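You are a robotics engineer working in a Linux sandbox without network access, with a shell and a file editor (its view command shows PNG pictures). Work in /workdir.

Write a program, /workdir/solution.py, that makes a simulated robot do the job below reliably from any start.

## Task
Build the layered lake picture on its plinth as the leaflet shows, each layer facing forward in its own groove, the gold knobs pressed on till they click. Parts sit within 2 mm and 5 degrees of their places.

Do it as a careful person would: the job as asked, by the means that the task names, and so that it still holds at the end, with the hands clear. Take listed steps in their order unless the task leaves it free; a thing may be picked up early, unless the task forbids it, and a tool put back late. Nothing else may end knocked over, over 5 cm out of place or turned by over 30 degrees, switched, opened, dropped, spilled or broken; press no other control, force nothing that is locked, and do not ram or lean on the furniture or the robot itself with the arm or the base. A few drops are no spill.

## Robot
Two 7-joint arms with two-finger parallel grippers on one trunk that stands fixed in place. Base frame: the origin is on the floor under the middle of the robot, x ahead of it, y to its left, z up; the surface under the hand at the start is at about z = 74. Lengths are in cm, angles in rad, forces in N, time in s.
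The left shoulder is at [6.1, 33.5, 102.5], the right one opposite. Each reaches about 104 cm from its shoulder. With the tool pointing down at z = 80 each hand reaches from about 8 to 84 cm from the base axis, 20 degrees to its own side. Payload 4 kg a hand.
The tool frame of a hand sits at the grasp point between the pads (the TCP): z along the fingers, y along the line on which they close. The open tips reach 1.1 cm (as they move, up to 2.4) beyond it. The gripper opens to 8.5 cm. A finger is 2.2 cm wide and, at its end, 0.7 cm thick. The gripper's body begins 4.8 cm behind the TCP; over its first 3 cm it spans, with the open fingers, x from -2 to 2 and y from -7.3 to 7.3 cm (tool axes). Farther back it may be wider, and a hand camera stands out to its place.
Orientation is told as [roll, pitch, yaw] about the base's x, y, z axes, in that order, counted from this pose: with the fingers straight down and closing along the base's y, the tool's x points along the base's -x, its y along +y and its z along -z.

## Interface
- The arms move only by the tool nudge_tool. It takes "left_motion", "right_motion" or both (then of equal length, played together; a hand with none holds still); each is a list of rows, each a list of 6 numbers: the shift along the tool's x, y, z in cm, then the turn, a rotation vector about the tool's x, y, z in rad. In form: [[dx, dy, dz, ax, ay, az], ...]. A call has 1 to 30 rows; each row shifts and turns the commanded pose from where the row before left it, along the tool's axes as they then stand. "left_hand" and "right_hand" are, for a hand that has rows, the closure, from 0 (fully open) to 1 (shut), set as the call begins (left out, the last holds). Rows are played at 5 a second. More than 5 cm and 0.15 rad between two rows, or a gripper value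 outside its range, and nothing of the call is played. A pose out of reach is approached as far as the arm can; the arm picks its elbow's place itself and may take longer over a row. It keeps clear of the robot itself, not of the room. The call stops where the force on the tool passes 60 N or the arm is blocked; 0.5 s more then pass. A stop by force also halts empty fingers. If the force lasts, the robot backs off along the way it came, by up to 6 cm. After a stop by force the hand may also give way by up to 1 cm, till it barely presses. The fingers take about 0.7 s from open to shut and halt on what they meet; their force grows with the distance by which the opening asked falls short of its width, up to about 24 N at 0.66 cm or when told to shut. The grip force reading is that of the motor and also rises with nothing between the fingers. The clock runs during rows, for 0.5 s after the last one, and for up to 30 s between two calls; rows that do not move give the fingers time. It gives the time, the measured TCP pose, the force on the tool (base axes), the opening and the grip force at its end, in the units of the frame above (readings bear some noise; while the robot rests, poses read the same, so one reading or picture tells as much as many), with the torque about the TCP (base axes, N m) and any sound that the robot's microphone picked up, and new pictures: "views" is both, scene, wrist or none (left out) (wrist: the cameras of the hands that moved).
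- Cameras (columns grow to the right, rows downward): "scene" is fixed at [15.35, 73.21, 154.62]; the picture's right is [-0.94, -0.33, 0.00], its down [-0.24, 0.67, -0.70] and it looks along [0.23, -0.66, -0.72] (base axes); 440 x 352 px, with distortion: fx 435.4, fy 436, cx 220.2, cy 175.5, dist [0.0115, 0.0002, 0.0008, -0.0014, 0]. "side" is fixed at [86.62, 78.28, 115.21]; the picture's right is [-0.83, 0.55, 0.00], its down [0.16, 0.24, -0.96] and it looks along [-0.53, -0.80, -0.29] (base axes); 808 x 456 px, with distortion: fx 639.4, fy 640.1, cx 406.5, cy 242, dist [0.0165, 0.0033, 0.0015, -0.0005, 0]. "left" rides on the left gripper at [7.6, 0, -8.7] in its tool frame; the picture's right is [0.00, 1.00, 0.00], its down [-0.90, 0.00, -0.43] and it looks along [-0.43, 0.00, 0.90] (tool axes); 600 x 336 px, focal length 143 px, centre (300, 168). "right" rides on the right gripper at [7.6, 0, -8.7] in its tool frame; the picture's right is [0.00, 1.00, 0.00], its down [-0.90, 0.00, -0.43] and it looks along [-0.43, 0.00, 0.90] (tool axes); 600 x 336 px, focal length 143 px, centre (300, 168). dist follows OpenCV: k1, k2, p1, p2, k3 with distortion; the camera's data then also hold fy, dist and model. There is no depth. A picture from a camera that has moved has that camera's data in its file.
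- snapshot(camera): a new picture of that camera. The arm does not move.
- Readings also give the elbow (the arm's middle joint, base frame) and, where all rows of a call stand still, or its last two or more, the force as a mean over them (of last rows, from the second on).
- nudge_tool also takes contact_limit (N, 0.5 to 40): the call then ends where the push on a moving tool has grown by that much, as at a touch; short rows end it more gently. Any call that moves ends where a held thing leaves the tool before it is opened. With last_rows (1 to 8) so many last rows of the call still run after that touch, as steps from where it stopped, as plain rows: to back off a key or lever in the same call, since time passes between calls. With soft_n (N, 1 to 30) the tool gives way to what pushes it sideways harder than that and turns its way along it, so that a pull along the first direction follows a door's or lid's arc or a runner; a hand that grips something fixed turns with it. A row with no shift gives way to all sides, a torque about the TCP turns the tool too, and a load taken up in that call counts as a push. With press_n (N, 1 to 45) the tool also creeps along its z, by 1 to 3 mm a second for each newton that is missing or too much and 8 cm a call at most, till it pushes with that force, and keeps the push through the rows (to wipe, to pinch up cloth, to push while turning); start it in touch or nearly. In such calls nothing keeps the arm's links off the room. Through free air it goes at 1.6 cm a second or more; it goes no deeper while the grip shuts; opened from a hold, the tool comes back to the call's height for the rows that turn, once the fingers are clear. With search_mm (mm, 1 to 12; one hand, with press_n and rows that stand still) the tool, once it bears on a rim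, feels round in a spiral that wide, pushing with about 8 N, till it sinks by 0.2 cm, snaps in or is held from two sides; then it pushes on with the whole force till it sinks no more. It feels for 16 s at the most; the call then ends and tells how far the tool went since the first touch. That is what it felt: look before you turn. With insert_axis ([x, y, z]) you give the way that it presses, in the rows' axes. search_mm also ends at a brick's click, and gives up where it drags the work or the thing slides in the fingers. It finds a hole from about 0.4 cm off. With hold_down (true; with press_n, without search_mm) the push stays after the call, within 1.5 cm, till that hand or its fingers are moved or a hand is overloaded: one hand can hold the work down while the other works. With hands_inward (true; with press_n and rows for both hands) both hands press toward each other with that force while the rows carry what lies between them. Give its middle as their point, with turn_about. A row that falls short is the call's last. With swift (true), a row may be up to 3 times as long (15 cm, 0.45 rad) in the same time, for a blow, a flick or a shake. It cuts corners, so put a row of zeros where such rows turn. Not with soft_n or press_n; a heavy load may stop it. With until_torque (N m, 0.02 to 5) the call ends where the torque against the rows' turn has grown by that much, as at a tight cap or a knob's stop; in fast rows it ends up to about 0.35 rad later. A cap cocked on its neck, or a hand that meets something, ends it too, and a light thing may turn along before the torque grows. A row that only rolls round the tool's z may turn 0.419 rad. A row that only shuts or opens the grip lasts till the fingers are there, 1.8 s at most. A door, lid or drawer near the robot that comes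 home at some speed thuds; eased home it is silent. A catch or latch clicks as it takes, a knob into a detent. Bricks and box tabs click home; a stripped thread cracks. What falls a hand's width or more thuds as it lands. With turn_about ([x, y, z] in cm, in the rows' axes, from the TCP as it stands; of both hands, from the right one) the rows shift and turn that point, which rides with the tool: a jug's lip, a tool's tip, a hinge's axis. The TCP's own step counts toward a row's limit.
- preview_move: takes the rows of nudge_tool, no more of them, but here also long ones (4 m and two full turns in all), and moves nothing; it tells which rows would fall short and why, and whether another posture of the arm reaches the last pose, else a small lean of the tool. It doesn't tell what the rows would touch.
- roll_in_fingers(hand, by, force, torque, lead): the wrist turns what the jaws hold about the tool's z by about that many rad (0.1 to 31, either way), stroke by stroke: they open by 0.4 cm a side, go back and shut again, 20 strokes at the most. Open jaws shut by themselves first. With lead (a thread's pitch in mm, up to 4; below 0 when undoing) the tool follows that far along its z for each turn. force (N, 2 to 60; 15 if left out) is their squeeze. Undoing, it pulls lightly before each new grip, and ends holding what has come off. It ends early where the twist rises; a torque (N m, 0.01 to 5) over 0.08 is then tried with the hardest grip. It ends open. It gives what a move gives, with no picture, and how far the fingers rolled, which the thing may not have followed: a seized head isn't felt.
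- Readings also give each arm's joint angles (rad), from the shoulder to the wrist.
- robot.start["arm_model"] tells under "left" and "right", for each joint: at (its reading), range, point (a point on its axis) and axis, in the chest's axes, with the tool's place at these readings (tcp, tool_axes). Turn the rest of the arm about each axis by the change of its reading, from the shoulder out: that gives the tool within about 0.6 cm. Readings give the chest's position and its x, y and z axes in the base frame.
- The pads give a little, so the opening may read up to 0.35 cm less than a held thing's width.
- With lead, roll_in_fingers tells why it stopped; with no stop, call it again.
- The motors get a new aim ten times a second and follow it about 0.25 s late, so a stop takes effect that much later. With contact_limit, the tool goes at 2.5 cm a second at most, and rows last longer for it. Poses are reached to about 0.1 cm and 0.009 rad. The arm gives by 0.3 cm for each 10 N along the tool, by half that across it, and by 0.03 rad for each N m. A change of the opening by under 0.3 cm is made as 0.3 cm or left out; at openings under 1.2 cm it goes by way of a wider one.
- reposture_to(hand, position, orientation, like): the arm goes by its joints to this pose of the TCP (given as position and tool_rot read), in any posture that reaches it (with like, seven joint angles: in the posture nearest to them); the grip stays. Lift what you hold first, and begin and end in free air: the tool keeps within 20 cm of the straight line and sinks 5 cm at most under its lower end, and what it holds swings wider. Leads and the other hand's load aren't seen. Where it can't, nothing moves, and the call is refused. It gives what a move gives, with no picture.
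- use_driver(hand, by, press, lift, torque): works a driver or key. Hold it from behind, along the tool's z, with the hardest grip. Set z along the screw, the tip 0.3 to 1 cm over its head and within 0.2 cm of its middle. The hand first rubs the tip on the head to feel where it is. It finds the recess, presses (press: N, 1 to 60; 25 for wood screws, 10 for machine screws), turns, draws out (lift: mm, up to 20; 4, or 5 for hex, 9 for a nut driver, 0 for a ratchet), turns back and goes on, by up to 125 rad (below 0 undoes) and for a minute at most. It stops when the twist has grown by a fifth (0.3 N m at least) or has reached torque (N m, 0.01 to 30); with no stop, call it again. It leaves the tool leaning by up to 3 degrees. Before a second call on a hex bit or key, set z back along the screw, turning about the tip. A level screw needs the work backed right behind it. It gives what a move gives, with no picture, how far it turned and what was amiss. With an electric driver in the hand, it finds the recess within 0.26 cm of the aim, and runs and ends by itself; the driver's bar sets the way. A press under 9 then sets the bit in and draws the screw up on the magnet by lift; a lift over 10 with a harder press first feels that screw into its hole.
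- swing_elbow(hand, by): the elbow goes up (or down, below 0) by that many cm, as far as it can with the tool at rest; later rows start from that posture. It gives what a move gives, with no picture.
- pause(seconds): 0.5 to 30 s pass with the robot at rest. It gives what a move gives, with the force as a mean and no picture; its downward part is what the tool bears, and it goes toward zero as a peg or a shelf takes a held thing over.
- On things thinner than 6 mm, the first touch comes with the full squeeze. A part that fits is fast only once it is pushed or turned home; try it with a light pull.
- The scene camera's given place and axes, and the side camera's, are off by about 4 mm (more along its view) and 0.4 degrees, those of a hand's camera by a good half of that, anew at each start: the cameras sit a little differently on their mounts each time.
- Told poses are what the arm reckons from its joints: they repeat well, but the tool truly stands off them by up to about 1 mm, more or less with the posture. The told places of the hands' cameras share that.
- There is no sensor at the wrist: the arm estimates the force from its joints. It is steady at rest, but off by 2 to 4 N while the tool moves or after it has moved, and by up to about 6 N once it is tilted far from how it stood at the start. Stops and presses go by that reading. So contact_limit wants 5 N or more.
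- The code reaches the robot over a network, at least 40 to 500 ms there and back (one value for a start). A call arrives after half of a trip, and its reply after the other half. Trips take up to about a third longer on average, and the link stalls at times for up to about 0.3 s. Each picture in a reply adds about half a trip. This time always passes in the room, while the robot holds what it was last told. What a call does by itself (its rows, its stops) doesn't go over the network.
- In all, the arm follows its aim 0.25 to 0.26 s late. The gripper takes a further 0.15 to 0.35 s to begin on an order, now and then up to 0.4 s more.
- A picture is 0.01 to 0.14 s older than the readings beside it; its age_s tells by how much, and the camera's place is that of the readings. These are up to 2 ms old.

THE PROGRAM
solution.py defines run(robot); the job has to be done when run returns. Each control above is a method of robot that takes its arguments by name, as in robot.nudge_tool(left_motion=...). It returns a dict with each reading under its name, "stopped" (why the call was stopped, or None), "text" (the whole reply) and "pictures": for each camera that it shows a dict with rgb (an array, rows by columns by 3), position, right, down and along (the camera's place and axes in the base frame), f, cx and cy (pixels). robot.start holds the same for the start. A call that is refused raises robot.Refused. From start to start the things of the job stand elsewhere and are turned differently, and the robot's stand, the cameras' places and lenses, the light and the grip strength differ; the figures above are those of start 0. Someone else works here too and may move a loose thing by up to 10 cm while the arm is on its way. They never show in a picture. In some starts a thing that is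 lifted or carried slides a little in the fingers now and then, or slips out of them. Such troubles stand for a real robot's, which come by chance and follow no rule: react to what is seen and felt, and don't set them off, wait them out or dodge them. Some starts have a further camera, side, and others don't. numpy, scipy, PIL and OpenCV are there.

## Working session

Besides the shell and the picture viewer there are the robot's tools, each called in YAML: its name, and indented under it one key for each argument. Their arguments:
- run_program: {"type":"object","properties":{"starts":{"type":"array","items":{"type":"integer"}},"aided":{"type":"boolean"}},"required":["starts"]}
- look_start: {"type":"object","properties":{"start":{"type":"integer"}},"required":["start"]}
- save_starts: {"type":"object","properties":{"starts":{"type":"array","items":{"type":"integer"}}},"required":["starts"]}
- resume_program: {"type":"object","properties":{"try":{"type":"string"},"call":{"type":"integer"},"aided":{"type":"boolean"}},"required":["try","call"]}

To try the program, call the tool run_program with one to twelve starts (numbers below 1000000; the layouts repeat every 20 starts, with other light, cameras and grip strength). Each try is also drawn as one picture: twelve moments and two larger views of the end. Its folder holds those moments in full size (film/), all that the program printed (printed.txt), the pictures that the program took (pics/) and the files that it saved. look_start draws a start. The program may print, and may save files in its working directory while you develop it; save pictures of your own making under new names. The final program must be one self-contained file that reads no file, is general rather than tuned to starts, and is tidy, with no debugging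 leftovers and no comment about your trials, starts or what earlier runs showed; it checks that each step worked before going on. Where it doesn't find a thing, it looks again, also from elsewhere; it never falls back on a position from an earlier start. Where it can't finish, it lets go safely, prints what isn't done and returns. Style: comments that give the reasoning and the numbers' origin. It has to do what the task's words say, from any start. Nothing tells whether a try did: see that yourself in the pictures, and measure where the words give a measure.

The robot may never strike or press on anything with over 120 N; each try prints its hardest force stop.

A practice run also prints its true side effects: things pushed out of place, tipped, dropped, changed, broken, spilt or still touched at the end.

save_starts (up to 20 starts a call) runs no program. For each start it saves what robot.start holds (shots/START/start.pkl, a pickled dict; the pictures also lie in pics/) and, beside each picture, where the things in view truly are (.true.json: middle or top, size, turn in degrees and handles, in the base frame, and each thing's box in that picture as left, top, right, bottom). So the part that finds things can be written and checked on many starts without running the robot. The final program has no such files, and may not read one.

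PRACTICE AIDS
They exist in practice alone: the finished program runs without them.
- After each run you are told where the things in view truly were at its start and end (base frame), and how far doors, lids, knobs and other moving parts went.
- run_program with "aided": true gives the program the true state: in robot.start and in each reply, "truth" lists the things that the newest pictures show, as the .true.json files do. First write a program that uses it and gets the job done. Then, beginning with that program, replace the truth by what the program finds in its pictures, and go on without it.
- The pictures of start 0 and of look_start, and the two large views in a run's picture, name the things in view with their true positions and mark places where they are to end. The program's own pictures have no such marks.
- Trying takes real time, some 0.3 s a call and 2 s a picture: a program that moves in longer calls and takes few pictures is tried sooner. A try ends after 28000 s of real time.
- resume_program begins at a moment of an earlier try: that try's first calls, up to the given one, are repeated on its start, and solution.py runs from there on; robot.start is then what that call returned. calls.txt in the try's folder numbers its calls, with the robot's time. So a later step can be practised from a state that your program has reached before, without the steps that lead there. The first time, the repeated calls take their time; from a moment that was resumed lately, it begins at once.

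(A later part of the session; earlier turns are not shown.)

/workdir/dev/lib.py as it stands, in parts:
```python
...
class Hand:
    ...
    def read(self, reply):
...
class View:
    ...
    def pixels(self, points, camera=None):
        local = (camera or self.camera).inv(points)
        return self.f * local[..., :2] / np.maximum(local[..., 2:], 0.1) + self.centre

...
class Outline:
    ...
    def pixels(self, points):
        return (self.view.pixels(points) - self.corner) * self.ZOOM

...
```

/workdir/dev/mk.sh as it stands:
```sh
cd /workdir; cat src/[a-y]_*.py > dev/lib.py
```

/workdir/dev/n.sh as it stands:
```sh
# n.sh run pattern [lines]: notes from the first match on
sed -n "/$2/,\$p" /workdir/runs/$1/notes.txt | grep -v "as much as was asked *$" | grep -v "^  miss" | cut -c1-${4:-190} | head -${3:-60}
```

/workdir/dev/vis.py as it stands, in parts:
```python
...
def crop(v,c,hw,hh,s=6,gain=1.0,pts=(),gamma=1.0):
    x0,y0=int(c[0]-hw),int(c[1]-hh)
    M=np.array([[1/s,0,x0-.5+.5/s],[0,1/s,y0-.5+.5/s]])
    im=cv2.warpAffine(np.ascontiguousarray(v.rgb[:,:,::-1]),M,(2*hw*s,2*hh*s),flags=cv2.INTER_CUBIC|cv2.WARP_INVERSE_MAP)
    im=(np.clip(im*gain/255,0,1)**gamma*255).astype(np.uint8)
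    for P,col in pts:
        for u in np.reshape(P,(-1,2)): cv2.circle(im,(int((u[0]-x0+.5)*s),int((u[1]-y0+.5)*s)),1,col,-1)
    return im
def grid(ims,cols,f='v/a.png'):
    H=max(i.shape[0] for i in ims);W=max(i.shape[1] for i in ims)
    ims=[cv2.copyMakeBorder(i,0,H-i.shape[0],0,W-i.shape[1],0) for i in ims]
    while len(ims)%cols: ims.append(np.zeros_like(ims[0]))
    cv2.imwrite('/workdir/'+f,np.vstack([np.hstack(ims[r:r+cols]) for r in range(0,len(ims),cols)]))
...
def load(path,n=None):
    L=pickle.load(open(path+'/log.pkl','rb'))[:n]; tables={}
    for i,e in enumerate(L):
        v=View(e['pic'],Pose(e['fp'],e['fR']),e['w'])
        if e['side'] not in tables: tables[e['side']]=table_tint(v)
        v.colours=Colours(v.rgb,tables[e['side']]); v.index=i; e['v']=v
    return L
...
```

View /workdir/v/a.png

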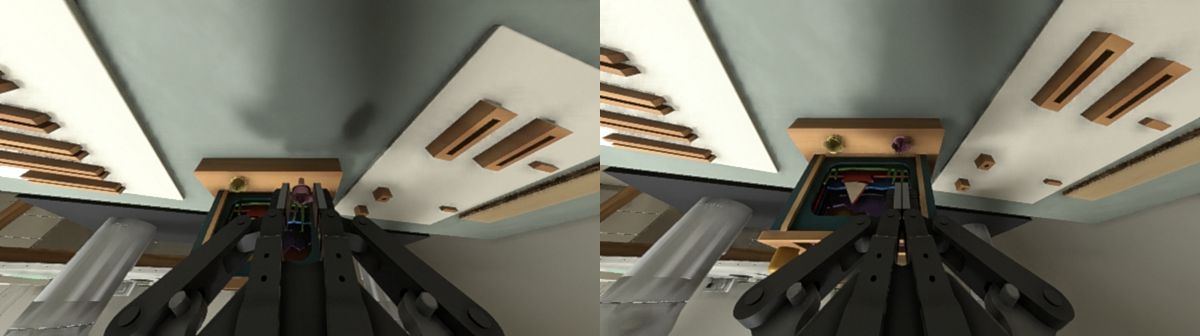

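```bash
cd /workdir; sh dev/n.sh 033_start435 "== set_layer ..lake" 24 190; cat dev/t71.py; python3 - <<'EOF'
exec(open('/workdir/dev/vis.py').read())
L=load('runs/033_start435',60)
ks=[i for i,e in enumerate(L) if 'seek' in e['tag']][:8]; print(ks,[t for t in L[ks[-1]]['truth'] if 'lake' in t['name']])
grid([crop(L[k]['v'],L[k]['v'].pixels(np.array([37,17,79.])),100,75,2,gain=1.2) for k in ks[2:]],3)
EOF
```

```text
== set_layer ['lake layer'] left 134 t223
   before swing [-0.13  0.53 -1.03  1.86  0.53  1.05  1.85]
   #135 t226 swing l {'hand': 'left', 'by': 30} [38.28 11.64 92.7 ] F [-1.5 -0.6 -1.3] w 0.0 left hand out of reach, approached as far as the arm can: row 1 [0.59 0.33 0.01 1.88 0.   0.93 2.
lake layer 35 [-0.1  -0.04 -0.03] [ 0.   -0.   -0.07] [0.02 0.03] 38 38 
   #139 t234 repos l {'hand': 'left'} [26.89 31.48 95.21] F [-1.1  0.   1.1] w 1.68  [ 0.56  0.05 -0.08  2.27  0.42  1.11  0.76]
  gripped 0.28 18 N [ 0.03 -0.01  0.06]
  ~true in hand 36 lake layer [1.14 0.08 4.78] tilt 0
   #145 t245 nudge l {} [38.39 16.99 99.36] F [-0.7  0.7  1.6] w 0.0 heard: thud | stopped in row 18 (left hand): the held thing left the tool 
   #146 t246 pause r {'seconds': 0.5} [ 42.69 -47.86 105.27] F [ 1.4 -2.4  1.1] w 3.44  [ 0.07  0.23  0.58  1.61 -0.13  1.34  0.53]
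!! set_layer the part slipped out of the left hand 146 
== set_layer ['lake layer'] left 148 t247
  sought lake layer 4 [37.09 17.54 79.02] tilt 2 cost 0.18
  sought lake layer 4 [37.3  17.47 79.01] tilt 1 cost 0.19
  found 45 [37.22 17.45 79.01] tilt 1 yaw 6 372 440
!! set_layer the lake layer can't be gripped as it lies 164 
== set_layer ['lake layer'] left 166 t281
   #174 t298 repos l {'hand': 'left'} [48.16 25.03 99.46] F [-1.3 -1.5  0.5] w 0.0  [ 0.18  0.33 -0.01  1.62  0.01  1.18  1.38]
  sought lake layer 4 [37.13 17.57 79.02] tilt 2 cost 0.20
  sought lake layer 4 [37.21 17.49 79.  ] tilt 1 cost 0.18
  found 54 [37.16 17.44 79.03] tilt 1 yaw 6 353 440
!! set_layer the lake layer can't be gripped as it lies 184 
== set_layer ['lake layer'] left 186 t319
   #194 t336 repos l {'hand': 'left'} [48.12 25.01 99.52] F [-1.7 -1.8  0.8] w 0.0  [ 0.18  0.33 -0.01  1.62  0.01  1.19  1.38]
  sought lake layer 4 [37.15 17.55 79.21] tilt 3 cost 0.19
exec(open('/workdir/dev/vis.py').read())
def note(*a): print(*a)
D=pickle.load(open('dev/drops.pkl','rb')); D.update(pickle.load(open('dev/drops2.pkl','rb')))
P=lambda d: Pose(d['p'],d['R'])
def setup(key):
    name,E,table,S=D[key]; views=[]; num=''.join(c for c in key if c.isdigit())
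    if S is None or 'board' not in S: S=D[num][3]
    for e in E:
        v=View(e['pic'],Pose(e['fp'],e['fR']),e['w']); v.colours=Colours(v.rgb,table); v.index=0; views.append(v)
    b=builder(num,0); b.plinth,b.board,b.rack_board=P(S['plinth']),P(S['board']),P(S['rack_board']); b.leaflet_x=b.board.p[0]+16; b.right.chain.wall=b.board.p[1]-WALL
    if 'rack' in S:
        kind=[l for l in LAYERS if l.name.startswith(name)][0]; b.rack_pose=P(S['rack_pose']); b.rack={l:S['rack'][l.name.split()[0]] for l in LAYERS[LAYERS.index(kind):]}
        b.last=b.stand(kind); seats=[Pose([0,SLOT[1],0])]
    else:
        kind=Side() if name=='side' else Plate(); b.rack_pose=b.rack_board*flat(0,0,0,np.pi/2); b.last=P(S['last']); b.built=[]
        seats=[flat(SLOT[0],SLOT[1],0,np.pi)] if name=='side' else [flat(0,SLOT[1],10.5,y) for y in (0,np.pi)]
        if name=='side':
            t=[t for e in E for t in e['truth'] if 'side' in t['name'] and t['tilt']<5]
            b.spare=[Box(flat(*t[0]['centre'][:2],76.4,np.radians(t[0]['yaw'])),[-1,-3,0],[1,3,9.8])] if t else []
    it=[0]
    def look_down(hand,p,z,yaws):
        it[0]+=1; return views[(it[0]-1)%len(views)]
    b.look_down=look_down; b.use=lambda h: None
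    return b,kind,seats
if __name__=='__main__':
  for key in sys.argv[1:] or [k for k in D if k.isdigit() or 'side' in k or 'plate' in k]:
    b,kind,seats=setup(key); print('==',key,kind.name)
    try:
        part,views,stains=b.seek(kind); t0=time.time()
        boxes=b.furniture()+b.standing(kind,part)
        if b.rack: print('   in rack frame',b.rack_pose.inv(part.p),b.rack_pose.inv(part([0,0,9.6])),sorted(RACK_PITCH*k for l,k in b.rack.items() if l is not kind))
        b.plan_rescue(kind,part,views,stains,boxes,seats); print('   %.1f s'%(time.time()-t0))
    except Trouble as why: print('   !!',why)
[38, 39, 40, 41, 42, 43, 44, 45] [{'name': 'lake layer', 'centre': [37.1, 17.4, 78.8], 'size': [12.9, 0.3, 9.6], 'yaw': 5.0, 'tilt': 0, 'foot_top_z': [74.0, 83.6]}]
```

View /workdir/v/a.png

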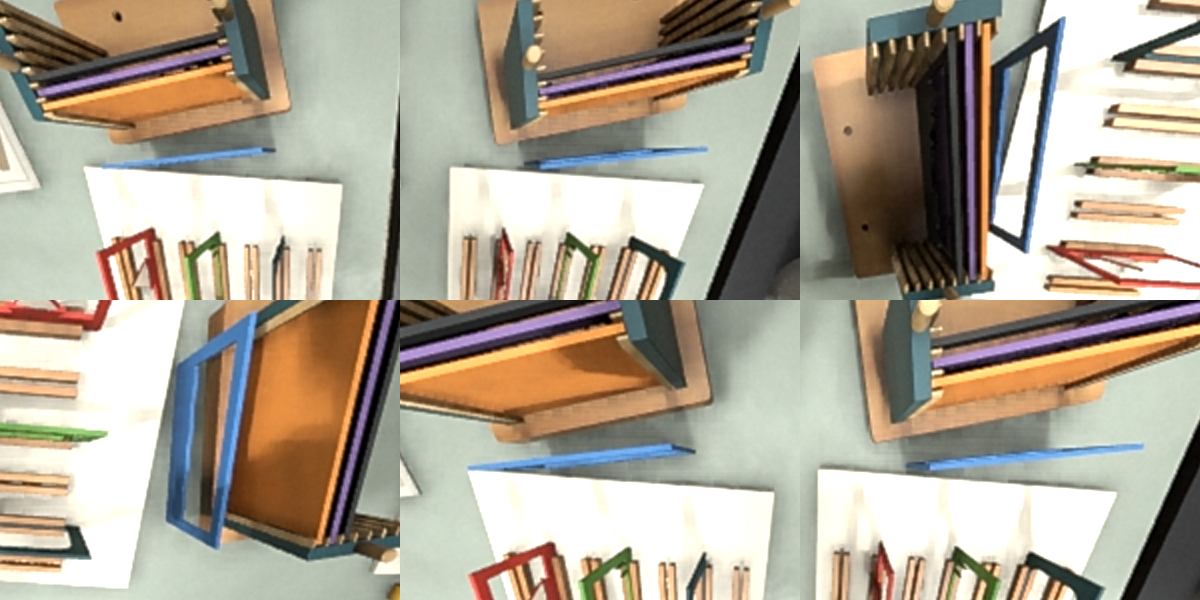

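```bash
cd /workdir; for f in runs/0[23]*/notes.txt; do awk -v f=$(basename $(dirname $f)) '/^== /{st=$2" "$3} /^  plinth|^  front|^  pins/{seen=1} /gripped/{seen=0} /left the tool/{match($0,/\] *\[|\} \[/); match($0,/\} \[[^]]*\]/); p=substr($0,RSTART+2,RLENGTH-2); match($0,/row [0-9]+/); print f, st, p, substr($0,RSTART,RLENGTH), seen?"after look":""}' $f; done | cut -c1-120; timeout 560 python3 dev/t71.py 2>&1 | grep "==\|plan cost\|!!" | cut -c1-110 | paste - - | cut -c1-150
```

```text
021_start200 set_layer ('boat',) [ 45.69  27.21 101.07] row 5 
021_start201 set_layer ('boat',) [ 60.43  28.02 100.17] row 4 
021_start207 set_rose (<class [ 58.49 -21.69  77.47] row 3 after look
021_start208 set_rose (<class [ 33.89 -21.07  78.06] row 1 
021_start211 set_plate () [ 37.59 -10.22  88.42] row 7 after look
021_start211 set_plate () [ 37.6  -10.23  92.46] row 2 after look
022_start18  [ 53.66  34.66 101.17] row 11 
031_start200 set_layer ['pines [ 45.42  23.3  101.27] row 8 
031_start205 set_rose ['green [ 31.78 -19.82  79.14] row 2 
031_start216 set_layer ['pines [ 54.2   17.8  100.23] row 4 
031_start22 set_rose ['green [ 40.39 -19.13  77.6 ] row 3 after look
031_start302 set_layer ['pines [ 38.35  12.63 101.18] row 17 
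031_start313 set_rose ['pink [ 24.09 -17.98  77.12] row 1 
031_start315 set_plate [] [ 38.92 -26.28  80.11] row 13 after look
032_start205 set_rose ['pink [ 27.48 -31.49  78.28] row 3 after look
032_start403 set_rose ['green [ 41.56 -11.73  78.24] row 3 after look
032_start410 set_layer ['boat [ 41.1    5.37 101.18] row 9 
032_start410 set_rose ['green [ 29.66 -23.52  78.31] row 3 after look
032_start418 set_rose ['pink [ 47.24 -12.98  76.5 ] row 2 after look
033_start427 set_layer ['pines [ 42.29  -1.93 101.25] row 17 
033_start427 set_layer ['pines [37.46 -3.91 87.32] row 1 
033_start435 set_layer ['lake [38.39 16.99 99.36] row 18 
033_start439 set_rose ['pink [ 52.12 -17.42  77.41] row 1 after look
== 0 boat layer	  plan cost 29.2 left [5.96 2.19 4.37] [ 0.   -0.9  -0.43] 0.97 tilt 23 1
== 1 lake layer	  plan cost 14.8 left [3.  0.  9.2] [ 0.  0. -1.] 0.3 tilt 9 None
== 2 lake layer	  plan cost 15.2 left [3.  0.  9.2] [ 0.  0. -1.] 0.3 tilt 1 None
== 4 pines layer	  plan cost 30.4 left [6.57 0.   5.92] [-0.54  0.   -0.84] 0.3 tilt 38 2
== 6 boat layer	  plan cost 19.5 right [3.  0.  9.2] [ 0.  0. -1.] 0.3 tilt 44 None
== 7 pines layer	  plan cost 40.0 right [ 6.57  0.   10.52] [-0.54  0.   -0.84] 0.3 tilt 39 2
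== 8 boat layer	  plan cost 27.5 left [-5.96  2.19  4.37] [ 0.   -0.9  -0.43] 0.97 tilt 6 3
== 10 reeds layer	  plan cost 26.7 right [ 5.96 -1.95  3.9 ] [0. 1. 0.] 0.97 tilt 7 1
== 13 boat layer	  plan cost 27.3 left [-5.96  2.19  4.37] [ 0.   -0.9  -0.43] 0.97 tilt 6 3
== 15 reeds layer	  plan cost 33.5 left [-5.96 -2.19  5.16] [0.   0.9  0.43] 0.97 tilt 19 0
== 30 mountain layer	  plan cost 29.2 right [6.57 0.   3.62] [-0.54  0.   -0.84] 0.3 tilt 37 2
== 0plate top plate	  plan cost 13.0 left [0.   0.   1.16] [ 0.  0. -1.] 5.6 tilt 1 None
== 0side side	  plan cost 22.2 right [1.53 0.   1.5 ] [-1.  0.  0.] 6.0 tilt 12 1
== 1plate top plate	  plan cost 25.1 left [ 6.6   3.   -0.35] [ 0. -1.  0.] 0.7 tilt 22 1
== 2plate top plate	  plan cost 1.3 right [0.   0.   1.16] [ 0.  0. -1.] 5.6 tilt 7 None
== 2side side	  plan cost 22.3 left [-1.01  0.    1.5 ] [1. 0. 0.] 6.0 tilt 7 1
== 4plate top plate	  plan cost 33.0 left [ 8.63  1.15 -0.35] [-0.88 -0.48  0.  ] 0.7 tilt 51 1
== 4side side	  plan cost 21.9 right [-1.01  0.    1.5 ] [1. 0. 0.] 6.0 tilt 11 0
== 7plate top plate	  plan cost 0.5 right [0.   0.   0.66] [ 0.  0. -1.] 5.6 tilt 2 None
== 7side side	  plan cost 21.9 right [0.26 2.86 1.5 ] [ 0. -1.  0.] 1.4 tilt 9 1
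== 8plate top plate	  plan cost 0.6 right [0.   0.   0.66] [ 0.  0. -1.] 5.6 tilt 1 None
== 8side side	  plan cost 21.5 right [1.53 0.   1.5 ] [-1.  0.  0.] 6.0 tilt 8 1
== 13plate top plate	  plan cost 0.7 right [0.   0.   0.66] [ 0.  0. -1.] 5.6 tilt 0 None
== 15plate top plate	  plan cost 34.0 right [-8.63  1.15 -0.35] [ 0.88 -0.48  0.  ] 0.7 tilt 54 1
```

```bash
cd /workdir; wc -l src/*.py; cat dev/b.sh; cat dev/e9.py; ls runs | tail -15
```

```text
    95 src/a_head.py
   327 src/b_arm.py
   215 src/c_view.py
   152 src/d_models.py
   185 src/e_plan.py
   275 src/f_small.py
   257 src/g_fallen.py
   516 src/m_builder.py
   155 src/n_rescue.py
   434 src/o_small.py
  2611 total
cd /workdir; sh dev/mk.sh; cat dev/lib.py dev/rec.py dev/${1:-e9}.py > solution.py; python3 dev/lint.py

def run(robot):
    robot=Spy(robot)
    try: Builder(robot).build()
    except Exception:
        note(traceback.format_exc()[-900:]); print('CRASH')
    finally: save()
032_start412
032_start417
032_start418
033_start420
033_start421
033_start422
033_start424
033_start425
033_start426
033_start427
033_start428
033_start431
033_start434
033_start435
033_start439
```

```bash
cd /workdir; cat src/o_small.py
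```

```text
    # ---- knobs and roses

    def obstacles(self):
        """What the gripper has to keep off once the frame is built; the frame comes first."""
        return [Box(self.plinth * Pose([0, SLOT[1], 0]), [-PLATE[0], -PANEL[1], 0], [PLATE[0], PANEL[1], PANEL[2] + PLATE[2]]),
                *self.furniture(), *(Box(self.plinth * seat, [-1, -1, 0], [1, 1, height]) for seat, height in self.crowns)]

    def close_looks(self, hand, point, taken):
        """Pictures of a point from three sides and from 15 cm up; from sides other than those already taken."""
        boxes, hull = self.obstacles(), np.r_[BODY, finger_points(6, 7)]
        options, extra = [], []
        for z in (15, 20, 24):
            for yaw in np.arange(12) * np.pi / 6:
                poses = [camera_over(point + about_z(yaw) @ [x, y, 0], point[2] + z, yaw) for x, y in ((2, -8), (-7, 0), (2, 8))]
                poses = [pose for pose in poses if clearance(pose(hull), boxes) > 1.2 and self.effort(hand, [pose]) < np.inf
                         and not any(box.hides(pose(MOUNT.p), point[None], 1.3)[0] for box in boxes[:1])]
                ways = [pose for a, b in zip(poses, poses[1:]) for pose in hand.line(b, 2, a)]
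                if len(poses) > 1 and all(clearance(pose(hull), boxes) > 0.8 for pose in ways):
                    options.append(poses)
                    extra.append(z + 6 * (3 - len(poses)) + sum(8 * np.cos(yaw - view.tool.yaw) ** 2 for view in taken[:1]))
            if sum(len(poses) == 3 for poses in options) > 4:
                break
        try:
            poses = self.easiest(hand, options, lambda poses: poses, np.array(extra))
        except Trouble:
            return []
        self.approach(hand, poses[0], 7.0)
        views = [hand.look()]
        for pose in poses[1:]:
            hand.move(pose)
            views.append(hand.look())
        return views

    def approach(self, hand, goal, opening=None):
        """Go to a pose: low, if the way there is free, else over the frame."""
        low = max(min(hand.aim.p[2], goal.p[2] + 4), goal.p[2], TABLE + 8)
        way, hull = hand.route(goal, low, hand.aim, hand.q), np.r_[BODY, finger_points(2, 7), [[0, 0, 5]]]
        boxes = self.obstacles()
        free = way and all(clearance(pose(hull), boxes) > 1.5 for pose in way[0] if pose.p[2] >= low - 0.01)
        hand.travel(goal, low if free else hand.safe, opening)

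    def inspect(self, hand, kind, point):
        """Look closely at a spot. Returns the pose of the part there and the ground round it, or None."""
        views = []
        for _ in range(3):
            views += self.close_looks(hand, point, views)
            outlines = [o for o in (Outline(view, point, kind, hand.table) for view in views) if 1.5 < o.area < 7]
            if len(outlines) < 2 or (kind is not PinkRose and (goldness(outlines) > 0) != (kind is Knob)):
                note("  not", kind.name, point, len(outlines), len(outlines) > 1 and goldness(outlines))
                return None
            pose, cost, lead = pose_small(outlines, kind, point)
            note("  small", kind.name, views[-1].index, pose([0, 0, 1 if kind is Knob else 1.3]), pose.R[:, 2], "cost %.2f lead %.2f" % (cost, lead))
            point = pose([0, 0, kind.middle])
            if cost > 2.2:                # not the same in all pictures: it may have been moved meanwhile
                views = []
            elif lead > 0.3 or len(views) > 3:
                # What rests on a level top has that top's height, which is known better than it is seen.
                gap = LEVELS - lowest(pose, kind)
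                gap = gap[np.abs(gap).argmin()]
                pose = pose.raised(gap * (-0.2 < gap < 0.45))
                return pose, Ground([outline.view for outline in outlines] + [self.overview], pose(kind.solid * [1.25, 1.25, 1]))
        return None

    def locate(self, hand, kind):
        """Find a loose part of this kind, from one high place after another."""
        middle = (self.plinth.p[:2] + self.board.p[:2]) / 2
        places = [middle + [-4, 0], middle + [8, 0], self.plinth.p[:2] + [-8, 14], self.plinth.p[:2] + [8, 12],
                  self.board.p[:2] + [-8, -14]]
        tried = []
        for place in [None] * (self.overview is not None) + places:
            if place is not None:
                self.overview = self.look_down(hand, place, TOP + 26, [0, np.pi])
            for point in self.hints + small_spots(self.overview, kind, self.obstacles()[:1], middle):
                taken = tried + self.emptied * (place is None) + [(self.plinth * seat).p for seat, _ in self.crowns]
                if not 12 < point[0] < self.leaflet_x + 3 or any(np.linalg.norm((point - other)[:2]) < 2 for other in taken):
                    continue
                found = self.inspect(hand, kind, point)
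                if found:
                    self.emptied.append(point)
                    return found
                tried.append(point)
            if place is not None:
                self.emptied = []
        raise Awkward("no loose %s is to be seen" % kind.name)

    def lookout(self, hand, kind, tool):
        """Where the hand stops to look, on its way to this pose at a seat."""
        if kind is Knob:                # the camera right above the pin
            return (tool * Pose(-MOUNT.p * [1, 1, 0])).raised(3.5)
        # The rose out of the hole's way: before it, or beside it where the arm is too short for that.
        poses = [tool.shifted(self.plinth.R @ [x, y, PEG + 2.2]) for x, y in ((0, -3.5), (-3, 0), (3, 0))]
        return max(poses, key=lambda pose: min(hand.chain.ceiling(pose), CLEAR + 2))

    def plan_carry(self, hand, kind, part, ground, goals, doubt):
        """How to carry a round part to one of the goals: (pick, put, grip), or None.

        The tool leans against the part's axis; about that axis it is free to turn, at both ends.
        At most doubt points of the gripper may lie where the pictures leave open if there is room.
        """
        boxes, best = self.obstacles(), (np.inf, None)
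        fingers, wide = finger_points(kind.width, kind.width + 1.2), finger_points(kind.width, kind.width + 2) * [1.4, 1, 1]
        spins = [flat(0, 0, 0, yaw) for yaw in np.radians(np.arange(0, 360, 18))]
        seat = self.plinth.inv(goals[0].p)
        seat = abs(seat[0]) < PLINTH[0] and abs(seat[1]) < PLINTH[1]

        def ends(places, grip, seat):
            """The places, in all their turns, at which the arm can hold a grip like this: (cost, roll, place, room)."""
            found = []
            for place in (place * spin for place in places for spin in spins):
                tool = place * grip
                if tool.R[2, 2] > -np.cos(0.9) or abs(tool.R[2, 1]) > 0.35:
                    continue
                ceiling = min(map(hand.chain.ceiling, [tool, self.lookout(hand, kind, tool)] if seat else [tool]))
                rise = ceiling - max(tool.p[2], TOP * seat)
                # The most room that any of these grips leaves: a shallow one, at an edge of the pads.
                room = max(clearance(tool(BODY - [x, 0, 0.9]), boxes) for x in (-0.8, 0.8)) if rise > 5 else 0
                q = hand.chain.posture(tool.raised(2), margin=0.25) if room > 0.3 and self_clear(tool) else None
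                if q is not None and (seat or ground.occupied(tool(BODY)) <= doubt / 8):
                    cost = 4 * max(abs(q[6]) - 2.2, 0) + 30 * bool(q[2]) + 30 * (1 + tool.R[2, 2]) + 20 * abs(tool.R[2, 1])
                    crowd = 0 if seat else ground.occupied(tool(wide))
                    cost += 60 * sum(np.linalg.norm(miss.p - tool.p) < 2 and abs(miss.R[:, 1] @ tool.R[:, 1]) > 0.9
                                     and miss.R[:, 2] @ tool.R[:, 2] > 0.95 for miss in self.misses)
                    found.append((cost + 0.3 * max(10 - rise, 0) + 0.3 * crowd, q[6], place, room))
            return found

        def free(ends, grip, seat, budget):
            """Those of them that leave room for this very grip: (cost, roll, place)."""
            found = []
            for cost, roll, place, room in (end for end in ends if end[0] < budget):
                tool = place * grip
                room = room if room > 4.5 else clearance(tool(BODY), boxes)
                if (room > (0.4 if doubt else 0.7) and clearance(tool(fingers), boxes) > 0.12
                        and (seat or ground.occupied(tool(fingers)) <= doubt)):
                    found.append((cost + max(15 / room - 6, 0), roll, place))
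            return found

        tilts = np.radians([tilt_of(part), tilt_of(goals[0])])
        families = [(30 * (1 - np.cos(abs(lean) - tilts)).max(), round_grips(kind, lean))
                    for lean in np.radians(sorted(np.arange(-172.5, 181, 7.5), key=abs))
                    if np.abs(abs(lean) - tilts).max() < 0.9]
        if kind is Knob and np.abs(np.cos(tilts)).max() < 0.1:
            families += [(0, end_grips(yaw)) for yaw in (0, np.pi)]
        for least, grips in families:
            if not grips or least + 8 * grips[0][0] > best[0]:
                continue
            usual = Pose(np.mean([grip.p for _, grip in grips], 0), grips[0][1].R)
            picks = ends([part], usual, False)
            puts = ends(goals, usual, seat) if any(free(picks, grip, False, best[0]) for _, grip in grips) else []
            for flaw, grip in grips:
                finishes = free(puts, grip, seat, best[0] - 8 * flaw)
                starts = free(picks, grip, False, best[0] - 8 * flaw - min(end[0] for end in finishes)) if finishes else []
                pairs = [(a[0] + b[0] + 8 * flaw + 0.7 * abs(a[1] - b[1]) + 0.5 * abs(a[1] - hand.q[6] - hand.q[2]), (a[2], b[2], grip))
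                         for a, b in product(starts, finishes)]
                best = min([best] + pairs, key=lambda option: option[0])
        return best[1]

    def take_small(self, hand, kind, part, grip):
        self.approach(hand, (part * grip).raised(3.5), kind.width + 1.2)
        shift = seen_shift(hand, hand.look(), kind, part)
        note("  before grip", shift)
        if shift is None or np.linalg.norm(shift) > 0.6:
            raise Trouble("the %s isn't where it was" % kind.name)
        self.misses.append(part * grip)
        held = self.take(hand, part, grip, kind.width, frail=kind is not Knob)
        self.misses.pop()
        hand.safe = CLEAR + 2
        hand.move((hand.aim.raised(2), 0.7))
        return held

    def free_spot(self, hand, heir, point, shunned):
        """A place near the point with bare, level ground all round, that the hand reaches and that suits the heir."""
        colours = self.overview.colours
        bare = np.where(footprint(self.board, BOARD[0] + 1, BOARD[1] + 1),
                        *(plan(self.overview, ground, TABLE + 0.4) > 0.5 for ground in (colours.plain, colours.table)))
        on = footprint(self.board, BOARD[0] - 3, BOARD[1] - 3)
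        off = ~footprint(self.board, BOARD[0] + 3, BOARD[1] + 3) & ~footprint(self.rack_board, BOARD[0] + 3, BOARD[1] + 3)
        room = ndimage.distance_transform_edt(ndimage.binary_closing(bare)) * CELL * (on | off)

        def distance(other):
            return np.linalg.norm(GRID - other[:2], axis=-1)

        for other in shunned:
            room[near(other, 6)] = 0
        cost = (0.2 * distance(point) + np.abs(distance(heir.chain.points[1]) - 40) + 8 * np.maximum(6 - room, 0)
                + 3 * np.maximum(distance(hand.chain.points[1]) - 64, 0)
                + 2 * np.maximum(np.abs(distance(self.plinth.p) - 28) - 6, 0) + 2 * np.maximum(34 - GRID[..., 0], 0)
                + 2 * np.maximum(GRID[..., 0] + 12 - self.leaflet_x, 0) + 10 * ~on + 1000 * (room < 2.5))
        at = np.unravel_index(cost.argmin(), cost.shape)
        if room[at] < 2.5:
            raise Trouble("there is no free place on the table")
        return np.r_[GRID[at], TABLE + BOARD[2] * on[at]]

    @staticmethod
    def resting(kind, spot, tilt, heading):
        pose = along(tilted(tilt, heading))
        return pose.shifted(spot - [*pose([0, 0, kind.middle])[:2], lowest(pose, kind) - 0.05])

    def put_down(self, hand, kind, goal):
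        """Set a held knob or rose down, the tool at this pose, and draw back."""
        hand.travel(goal.raised(2.2), hand.safe)
        hand.touch(goal.p[2])
        hand.let_go(kind.width + 0.9, 4)

    def plan_step(self, hand, kind, part, ground, goal, shunned):
        """The next carry, if there is one, and the hand that is to go on from there (None if it ends at the goal)."""
        def carry(hand, part, goals):
            return self.plan_carry(hand, kind, part, ground, goals, doubt) if goals else None

        def ready(part):
            return round(tilt_of(part)) in kind.ready

        def rests(spot, tilt, drop=0.0):
            return [self.resting(kind, spot, tilt, heading).raised(drop) for heading in headings(tilt)]

        def onward(hand, part):
            return carry(hand, part, [goal] if ready(part) else rests(spots[hand], *kind.rests[0]))

        here, other = part([0, 0, kind.middle]), self.other(hand)
        shunned.append(here)
        spots = {heir: self.free_spot(hand, heir, here, shunned) for heir in (hand, other)}
        for doubt in (0, 8, 32):
            way = onward(hand, part)
            if way:
                return way, None if ready(part) else hand
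            if all(np.linalg.norm(here - point) > 2 for point in self.passed_on) and onward(other, part):
                self.passed_on.append(here)
                raise Awkward("the %s is easier for the other hand" % kind.name)
            for heir, spot in spots.items():
                for tilt, drop in kind.rests:
                    puts, ends = rests(spot, tilt, drop), rests(spot, min(tilt, 90))
                    way = carry(hand, part, puts) and carry(hand, part, [put for put, end in zip(puts, ends) if onward(heir, end)])
                    if way:
                        return way, heir
        # Failing all that, it is brought as it lies to where there is more room.
        return carry(hand, part, rests(spots[hand], tilt_of(part))), hand

    def plan_shove(self, hand, kind, part, ground):
        """The first and the last pose in which the shut fingers can push a part toward the open."""
        middle, boxes, options = part([0, 0, kind.middle]), self.obstacles(), []
        tips, top = finger_points(0, 0.2), part(kind.body)[:, 2].max()
        for heading, length in product(range(0, 360, 10), (4.5, 7)):
            way = tilted(90, heading)
            track = middle + np.outer(np.linspace(0, length, 8), way)
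            # The table ends some 21 cm before the boards' middle.
            if clearance(track, boxes) < clearance(track[:1], boxes) - 0.15 or track[-1, 0] < min(self.board.p[0] - 16, middle[0]):
                continue
            room = sum(min(box.distance(track[-1:])[0], 4) for box in boxes)
            for side, lean, aside, depth in product((90, 270), np.arange(-0.75, 0.8, 0.25), (0, -0.6, 0.6), (0.9, 0.4)):
                tool = hand_down(middle, np.radians(heading + side), lean) * Pose([aside, 0, -finger_reach(0)])
                tool = tool.raised(top - depth - tool(tips)[:, 2].min())
                poses = [tool.shifted(k * way) for k in np.linspace(-3.6, length - 2, 4)]
                options.append((3 * abs(lean) + abs(aside) - 2 * depth - room, poses))
        for _, poses in sorted(options, key=lambda option: option[0]):
            if (all(clearance(pose(tips), boxes) > 0.2 and clearance(pose(BODY), boxes) > 0.6 for pose in poses)
                    and ground.occupied(poses[0](tips)) < 8 and self_clear(poses[0]) and self.effort(hand, poses) < np.inf):
                return poses[0], poses[-1]
        raise Awkward("the %s can't be gripped as it lies" % kind.name)

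    def shove(self, hand, kind, part, ground):
        """Free a part that lies too close to something to be gripped."""
        first, last = self.plan_shove(hand, kind, part, ground)
        note("  shove", first.p, last.p, "lean %.0f" % (180 - tilt_of(first)))
        self.approach(hand, first.raised(4), 0)
        if not hand.advance(first, 0.4, 6):
            hand.advance(last, 0.4, 6)
        hand.move(hand.aim.shifted(0.1 * (first.p - last.p) + 4 * UP))

    def fetch_small(self, hand, kind, goal):
        """Pick up a part in a grip that will do at the goal; one that lies awkwardly is first turned over."""
        found, shunned = self.locate(hand, kind), []
        for _ in range(5):
            way, heir = self.plan_step(hand, kind, *found, goal, shunned)
            if way is None:
                self.shove(hand, kind, *found)
                raise Trouble("the %s can't be gripped as it lies" % kind.name)
            pick, put, grip = way
            note("  way", heir and heir.side, put.p, "lean %.0f pick %.0f put %.0f" % (180 - tilt_of(grip), 180 - tilt_of(pick * grip), 180 - tilt_of(put * grip)), grip.R[2, 0] < 0, grip.inv([0, 0, np.mean(kind.flank)]))
            held = self.take_small(hand, kind, pick, grip)
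            if heir is None:
                return held, put
            self.put_down(hand, kind, put * held.inv)
            self.emptied = [point for point in self.emptied if np.linalg.norm(point - put.p) > 4]
            if heir is not hand:
                raise Awkward("the %s is easier for the other hand" % kind.name)
            found = self.inspect(hand, kind, put([0, 0, kind.middle]))
            if found is None:
                raise Trouble("the %s has rolled away" % kind.name)
        raise Awkward("the %s can't be gripped as it lies" % kind.name)

    def place_knob(self, hand, seat):
        """Put a knob loosely over its pin. Returns the tool's pose there and the middle of the knob's top."""
        top = Pose([0, SLOT[1], PANEL[2] + PLATE[2]])
        held, put = self.fetch_small(hand, Knob, self.plinth * seat)
        grip = (self.plinth * seat).inv * put * held.inv
        # The frame has some play on the plinth, so the pin is found from the plate, seen from right above it.
        view = self.hover(hand, lambda plinth: [self.lookout(hand, Knob, plinth * seat * grip)], held, [-1, -1, 0], [1, 1, 3.5])
        plate, fit = refine([view], self.plinth * top, fitted_plate_edges, [0.15, 0.15, 0.03, 0, 0, 0.01], (3, 1.5))
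        note("  plate", view.index, fit.x[:3], np.degrees(fit.x[5]), fit.error[:2], fit.count, fit.sought)
        home = plate * top.inv * seat * grip
        depth = PIN - PLATE[2]
        # A touch off the pin's middle tells how far the knob has slid in the pads.
        aside = home.shifted(0.35 * home.R[:, 1])
        hand.move(aside.raised(3.5), aside.raised(depth + 2))
        rim = hand.touch(home.p[2] + depth - 0.25)
        note("  rim %.2f" % (rim - home.p[2] - depth))
        # The hole has under 1 mm of play and the arm scatters by half that, so the nearest places get two goes.
        if not hand.feed(home, rim, max(rim - depth, home.p[2]) + 0.2, pattern(0.11, 0.25) + pattern(0.1, 0.42)):
            raise Trouble("the knob doesn't go on its pin")
        middle = np.r_[(hand.pose * held).p[:2], (self.plinth * seat).p[2] + Knob.height]
        hand.let_go(Knob.width + 0.8, 3.5)
        return home, middle

    def set_knob(self, hand, sign):
        seat = Pose([sign * SLOT[0], SLOT[1], PANEL[2] + PLATE[2]])
        tool, middle = self.place_knob(hand, seat)
        # The pads would slide along the knob before it clicks, so their tips press it home.
        for _ in range(2):
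            high = hand.feel(tool, middle, 0.7)
            note("  top %.2f" % high)
            if high < -0.35:
                raise Trouble("the knob isn't on its pin")
            clicked = any(hand.press(force) for force in (16, 22, 30))
            note("  pressed", clicked, hand.pose.p - tool.p)
            hand.rise(4)
            if clicked:
                self.crowns.append((seat, Knob.height))
                return
        raise GiveUp("the knob doesn't click")

    def set_rose(self, hand, kind, sign):
        seat = Pose([sign * ROSE_HOLE[0], ROSE_HOLE[1], -PEG])
        # The pads reach past the flower for a surer hold; the rose drops the last 0.55 cm by itself.
        held, put = self.fetch_small(hand, kind, (self.plinth * seat).raised(0.55))
        grip = (self.plinth * seat).inv * put.raised(-0.55) * held.inv
        view = self.hover(hand, lambda plinth: [self.lookout(hand, kind, plinth * seat * grip)],
                          held, [-1.2, -1.2, -1], [1.2, 1.2, kind.height])
        plinth, fit = refine([view], self.plinth, plinth_edges, [0.15, 0.15, 0.03, 0, 0, 0.01], (3, 1.5), self.boxes)
        note("  front", view.index, fit.x[:3], np.degrees(fit.x[5]), fit.error[:2], fit.count, fit.sought)
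        home = plinth * seat * grip
        # A touch beside the hole tells how far the rose has slid in the pads.
        aside = home.shifted(-sign * plinth.R[:, 0])
        hand.move(aside.raised(PEG + 2.2))
        rim = hand.touch(home.p[2] + PEG - 0.4)
        note("  rim %.2f" % (rim - home.p[2] - PEG))
        if rim < home.p[2] + PEG - 0.25:
            raise Trouble("the %s sits askew in the fingers" % kind.name)
        end = max(rim - PEG, home.p[2] + 0.55) + 0.05
        if not hand.feed(home, rim, end, [np.zeros(3)]):
            hand.press(9, 2, search_mm=4)
            note("  search", hand.pose.p - home.p, "%.2f %.2f" % (rim - hand.pose.p[2], rim - end))
            if hand.pose.p[2] > rim - 0.6 * (rim - end) and not hand.feed(home, rim, end, pattern(0.11, 0.4)):
                raise Trouble("the %s doesn't go into its hole" % kind.name)
        hand.let_go(kind.width + 0.6, 3)
        top = (plinth * seat)([0, -0.4, kind.height])           # off the middle, for room at the frame
        high = hand.feel(home, top, 0.7)
        note("  rose top %.2f" % high)
        if high > 0.15:
            hand.press(8)
            high = hand.feel(home, top, 0.7)
            note("  pressed, top %.2f" % high)
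        hand.rise(4)
        if abs(high) > 0.35:
            self.hints = [top]
            raise Trouble("the %s isn't in its hole" % kind.name)
        self.crowns.append((seat, kind.height))

    # ---- the whole job

    def recover(self, hand):
        """After a failed step: put back what the hand holds, and take the hand up."""
        if hand.origin and hand.width > 0.15:
            place, opening = hand.origin
            try:
                self.park(self.other(hand))
                hand.travel(place.raised(5), hand.safe)
            except Trouble:
                place = place.at_height(TABLE + 2.5)        # then wherever it is, but set down, not dropped
            hand.touch(place.p[2])
            hand.let_go(opening, 4)
        hand.origin, hand.safe, self.overview = None, CLEAR, None
        # Where the other arm or a joint's stop is in the way, the hand rises nearer to its own side.
        inward = unit((hand.chain.points[1] + [36, 0, 0] - hand.aim.p) * [1, 1, 0])
        for shift in (0, 5, 10):
            with suppress(Awkward):
                pose = hand.aim.shifted(shift * inward)
                return hand.move(pose.at_height(max(pose.p[2], min(CLEAR, hand.chain.ceiling(pose)))))

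    def attempt(self, step, hand, *arguments):
        """Do a step; where it fails, start it afresh. A knob or rose may then go to the other hand."""
        self.last, self.astray, self.hints, self.active = None, False, [], hand
        for tries in range(12):
            try:
                note("==", step.__name__, [getattr(a, "name", a) for a in arguments], hand.side, hand.robot.n, "t%.0f" % hand.robot.t)
                if not self.astray:
                    self.use(hand)
                return step(hand, *arguments)
            except FAILURES as why:
                reason = why
                note("!!", step.__name__, why, hand.robot.n, traceback.format_exc()[-400:] * (not isinstance(why, Trouble)))
                print("!!", step.__name__, why)
                # A big part that has fallen, or has failed twice from its place in the kit, is sought anew.
                if self.last and isinstance(why, Lost):
                    self.last = self.active.pose * self.active.held
                self.astray = bool(self.last and (self.astray or tries or isinstance(why, Lost)))
                with suppress(*FAILURES):
                    self.active.look()
                    self.recover(self.active)
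                if step in (self.set_knob, self.set_rose) and isinstance(why, Awkward):
                    hand = self.other(hand)
        raise GiveUp(reason)

    def build(self):
        right, left = self.right, self.left
        steps = [("the look at the kit", self.survey, right),
                 ("the first side", self.set_side, right),
                 ("the second side", self.set_side, right),
                 *(("the " + layer.name, self.set_layer, left, layer) for layer in LAYERS),
                 ("the top plate", self.set_plate, right),
                 ("the left knob", self.set_knob, right, -1),
                 ("the right knob", self.set_knob, right, 1),
                 ("the green rose", self.set_rose, right, GreenRose, 1),
                 ("the pink rose", self.set_rose, right, PinkRose, -1)]
        for number, (_, *step) in enumerate(steps):
            try:
                self.attempt(*step)
            except GiveUp as why:
                print("Stopped: %s. Not done: %s." % (why, ", ".join(name for name, *_ in steps[number:])))
                break
        else:
            print("The lake picture is built.")
        for hand in (self.left, self.right):
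            with suppress(*FAILURES):
                self.park(hand)
```

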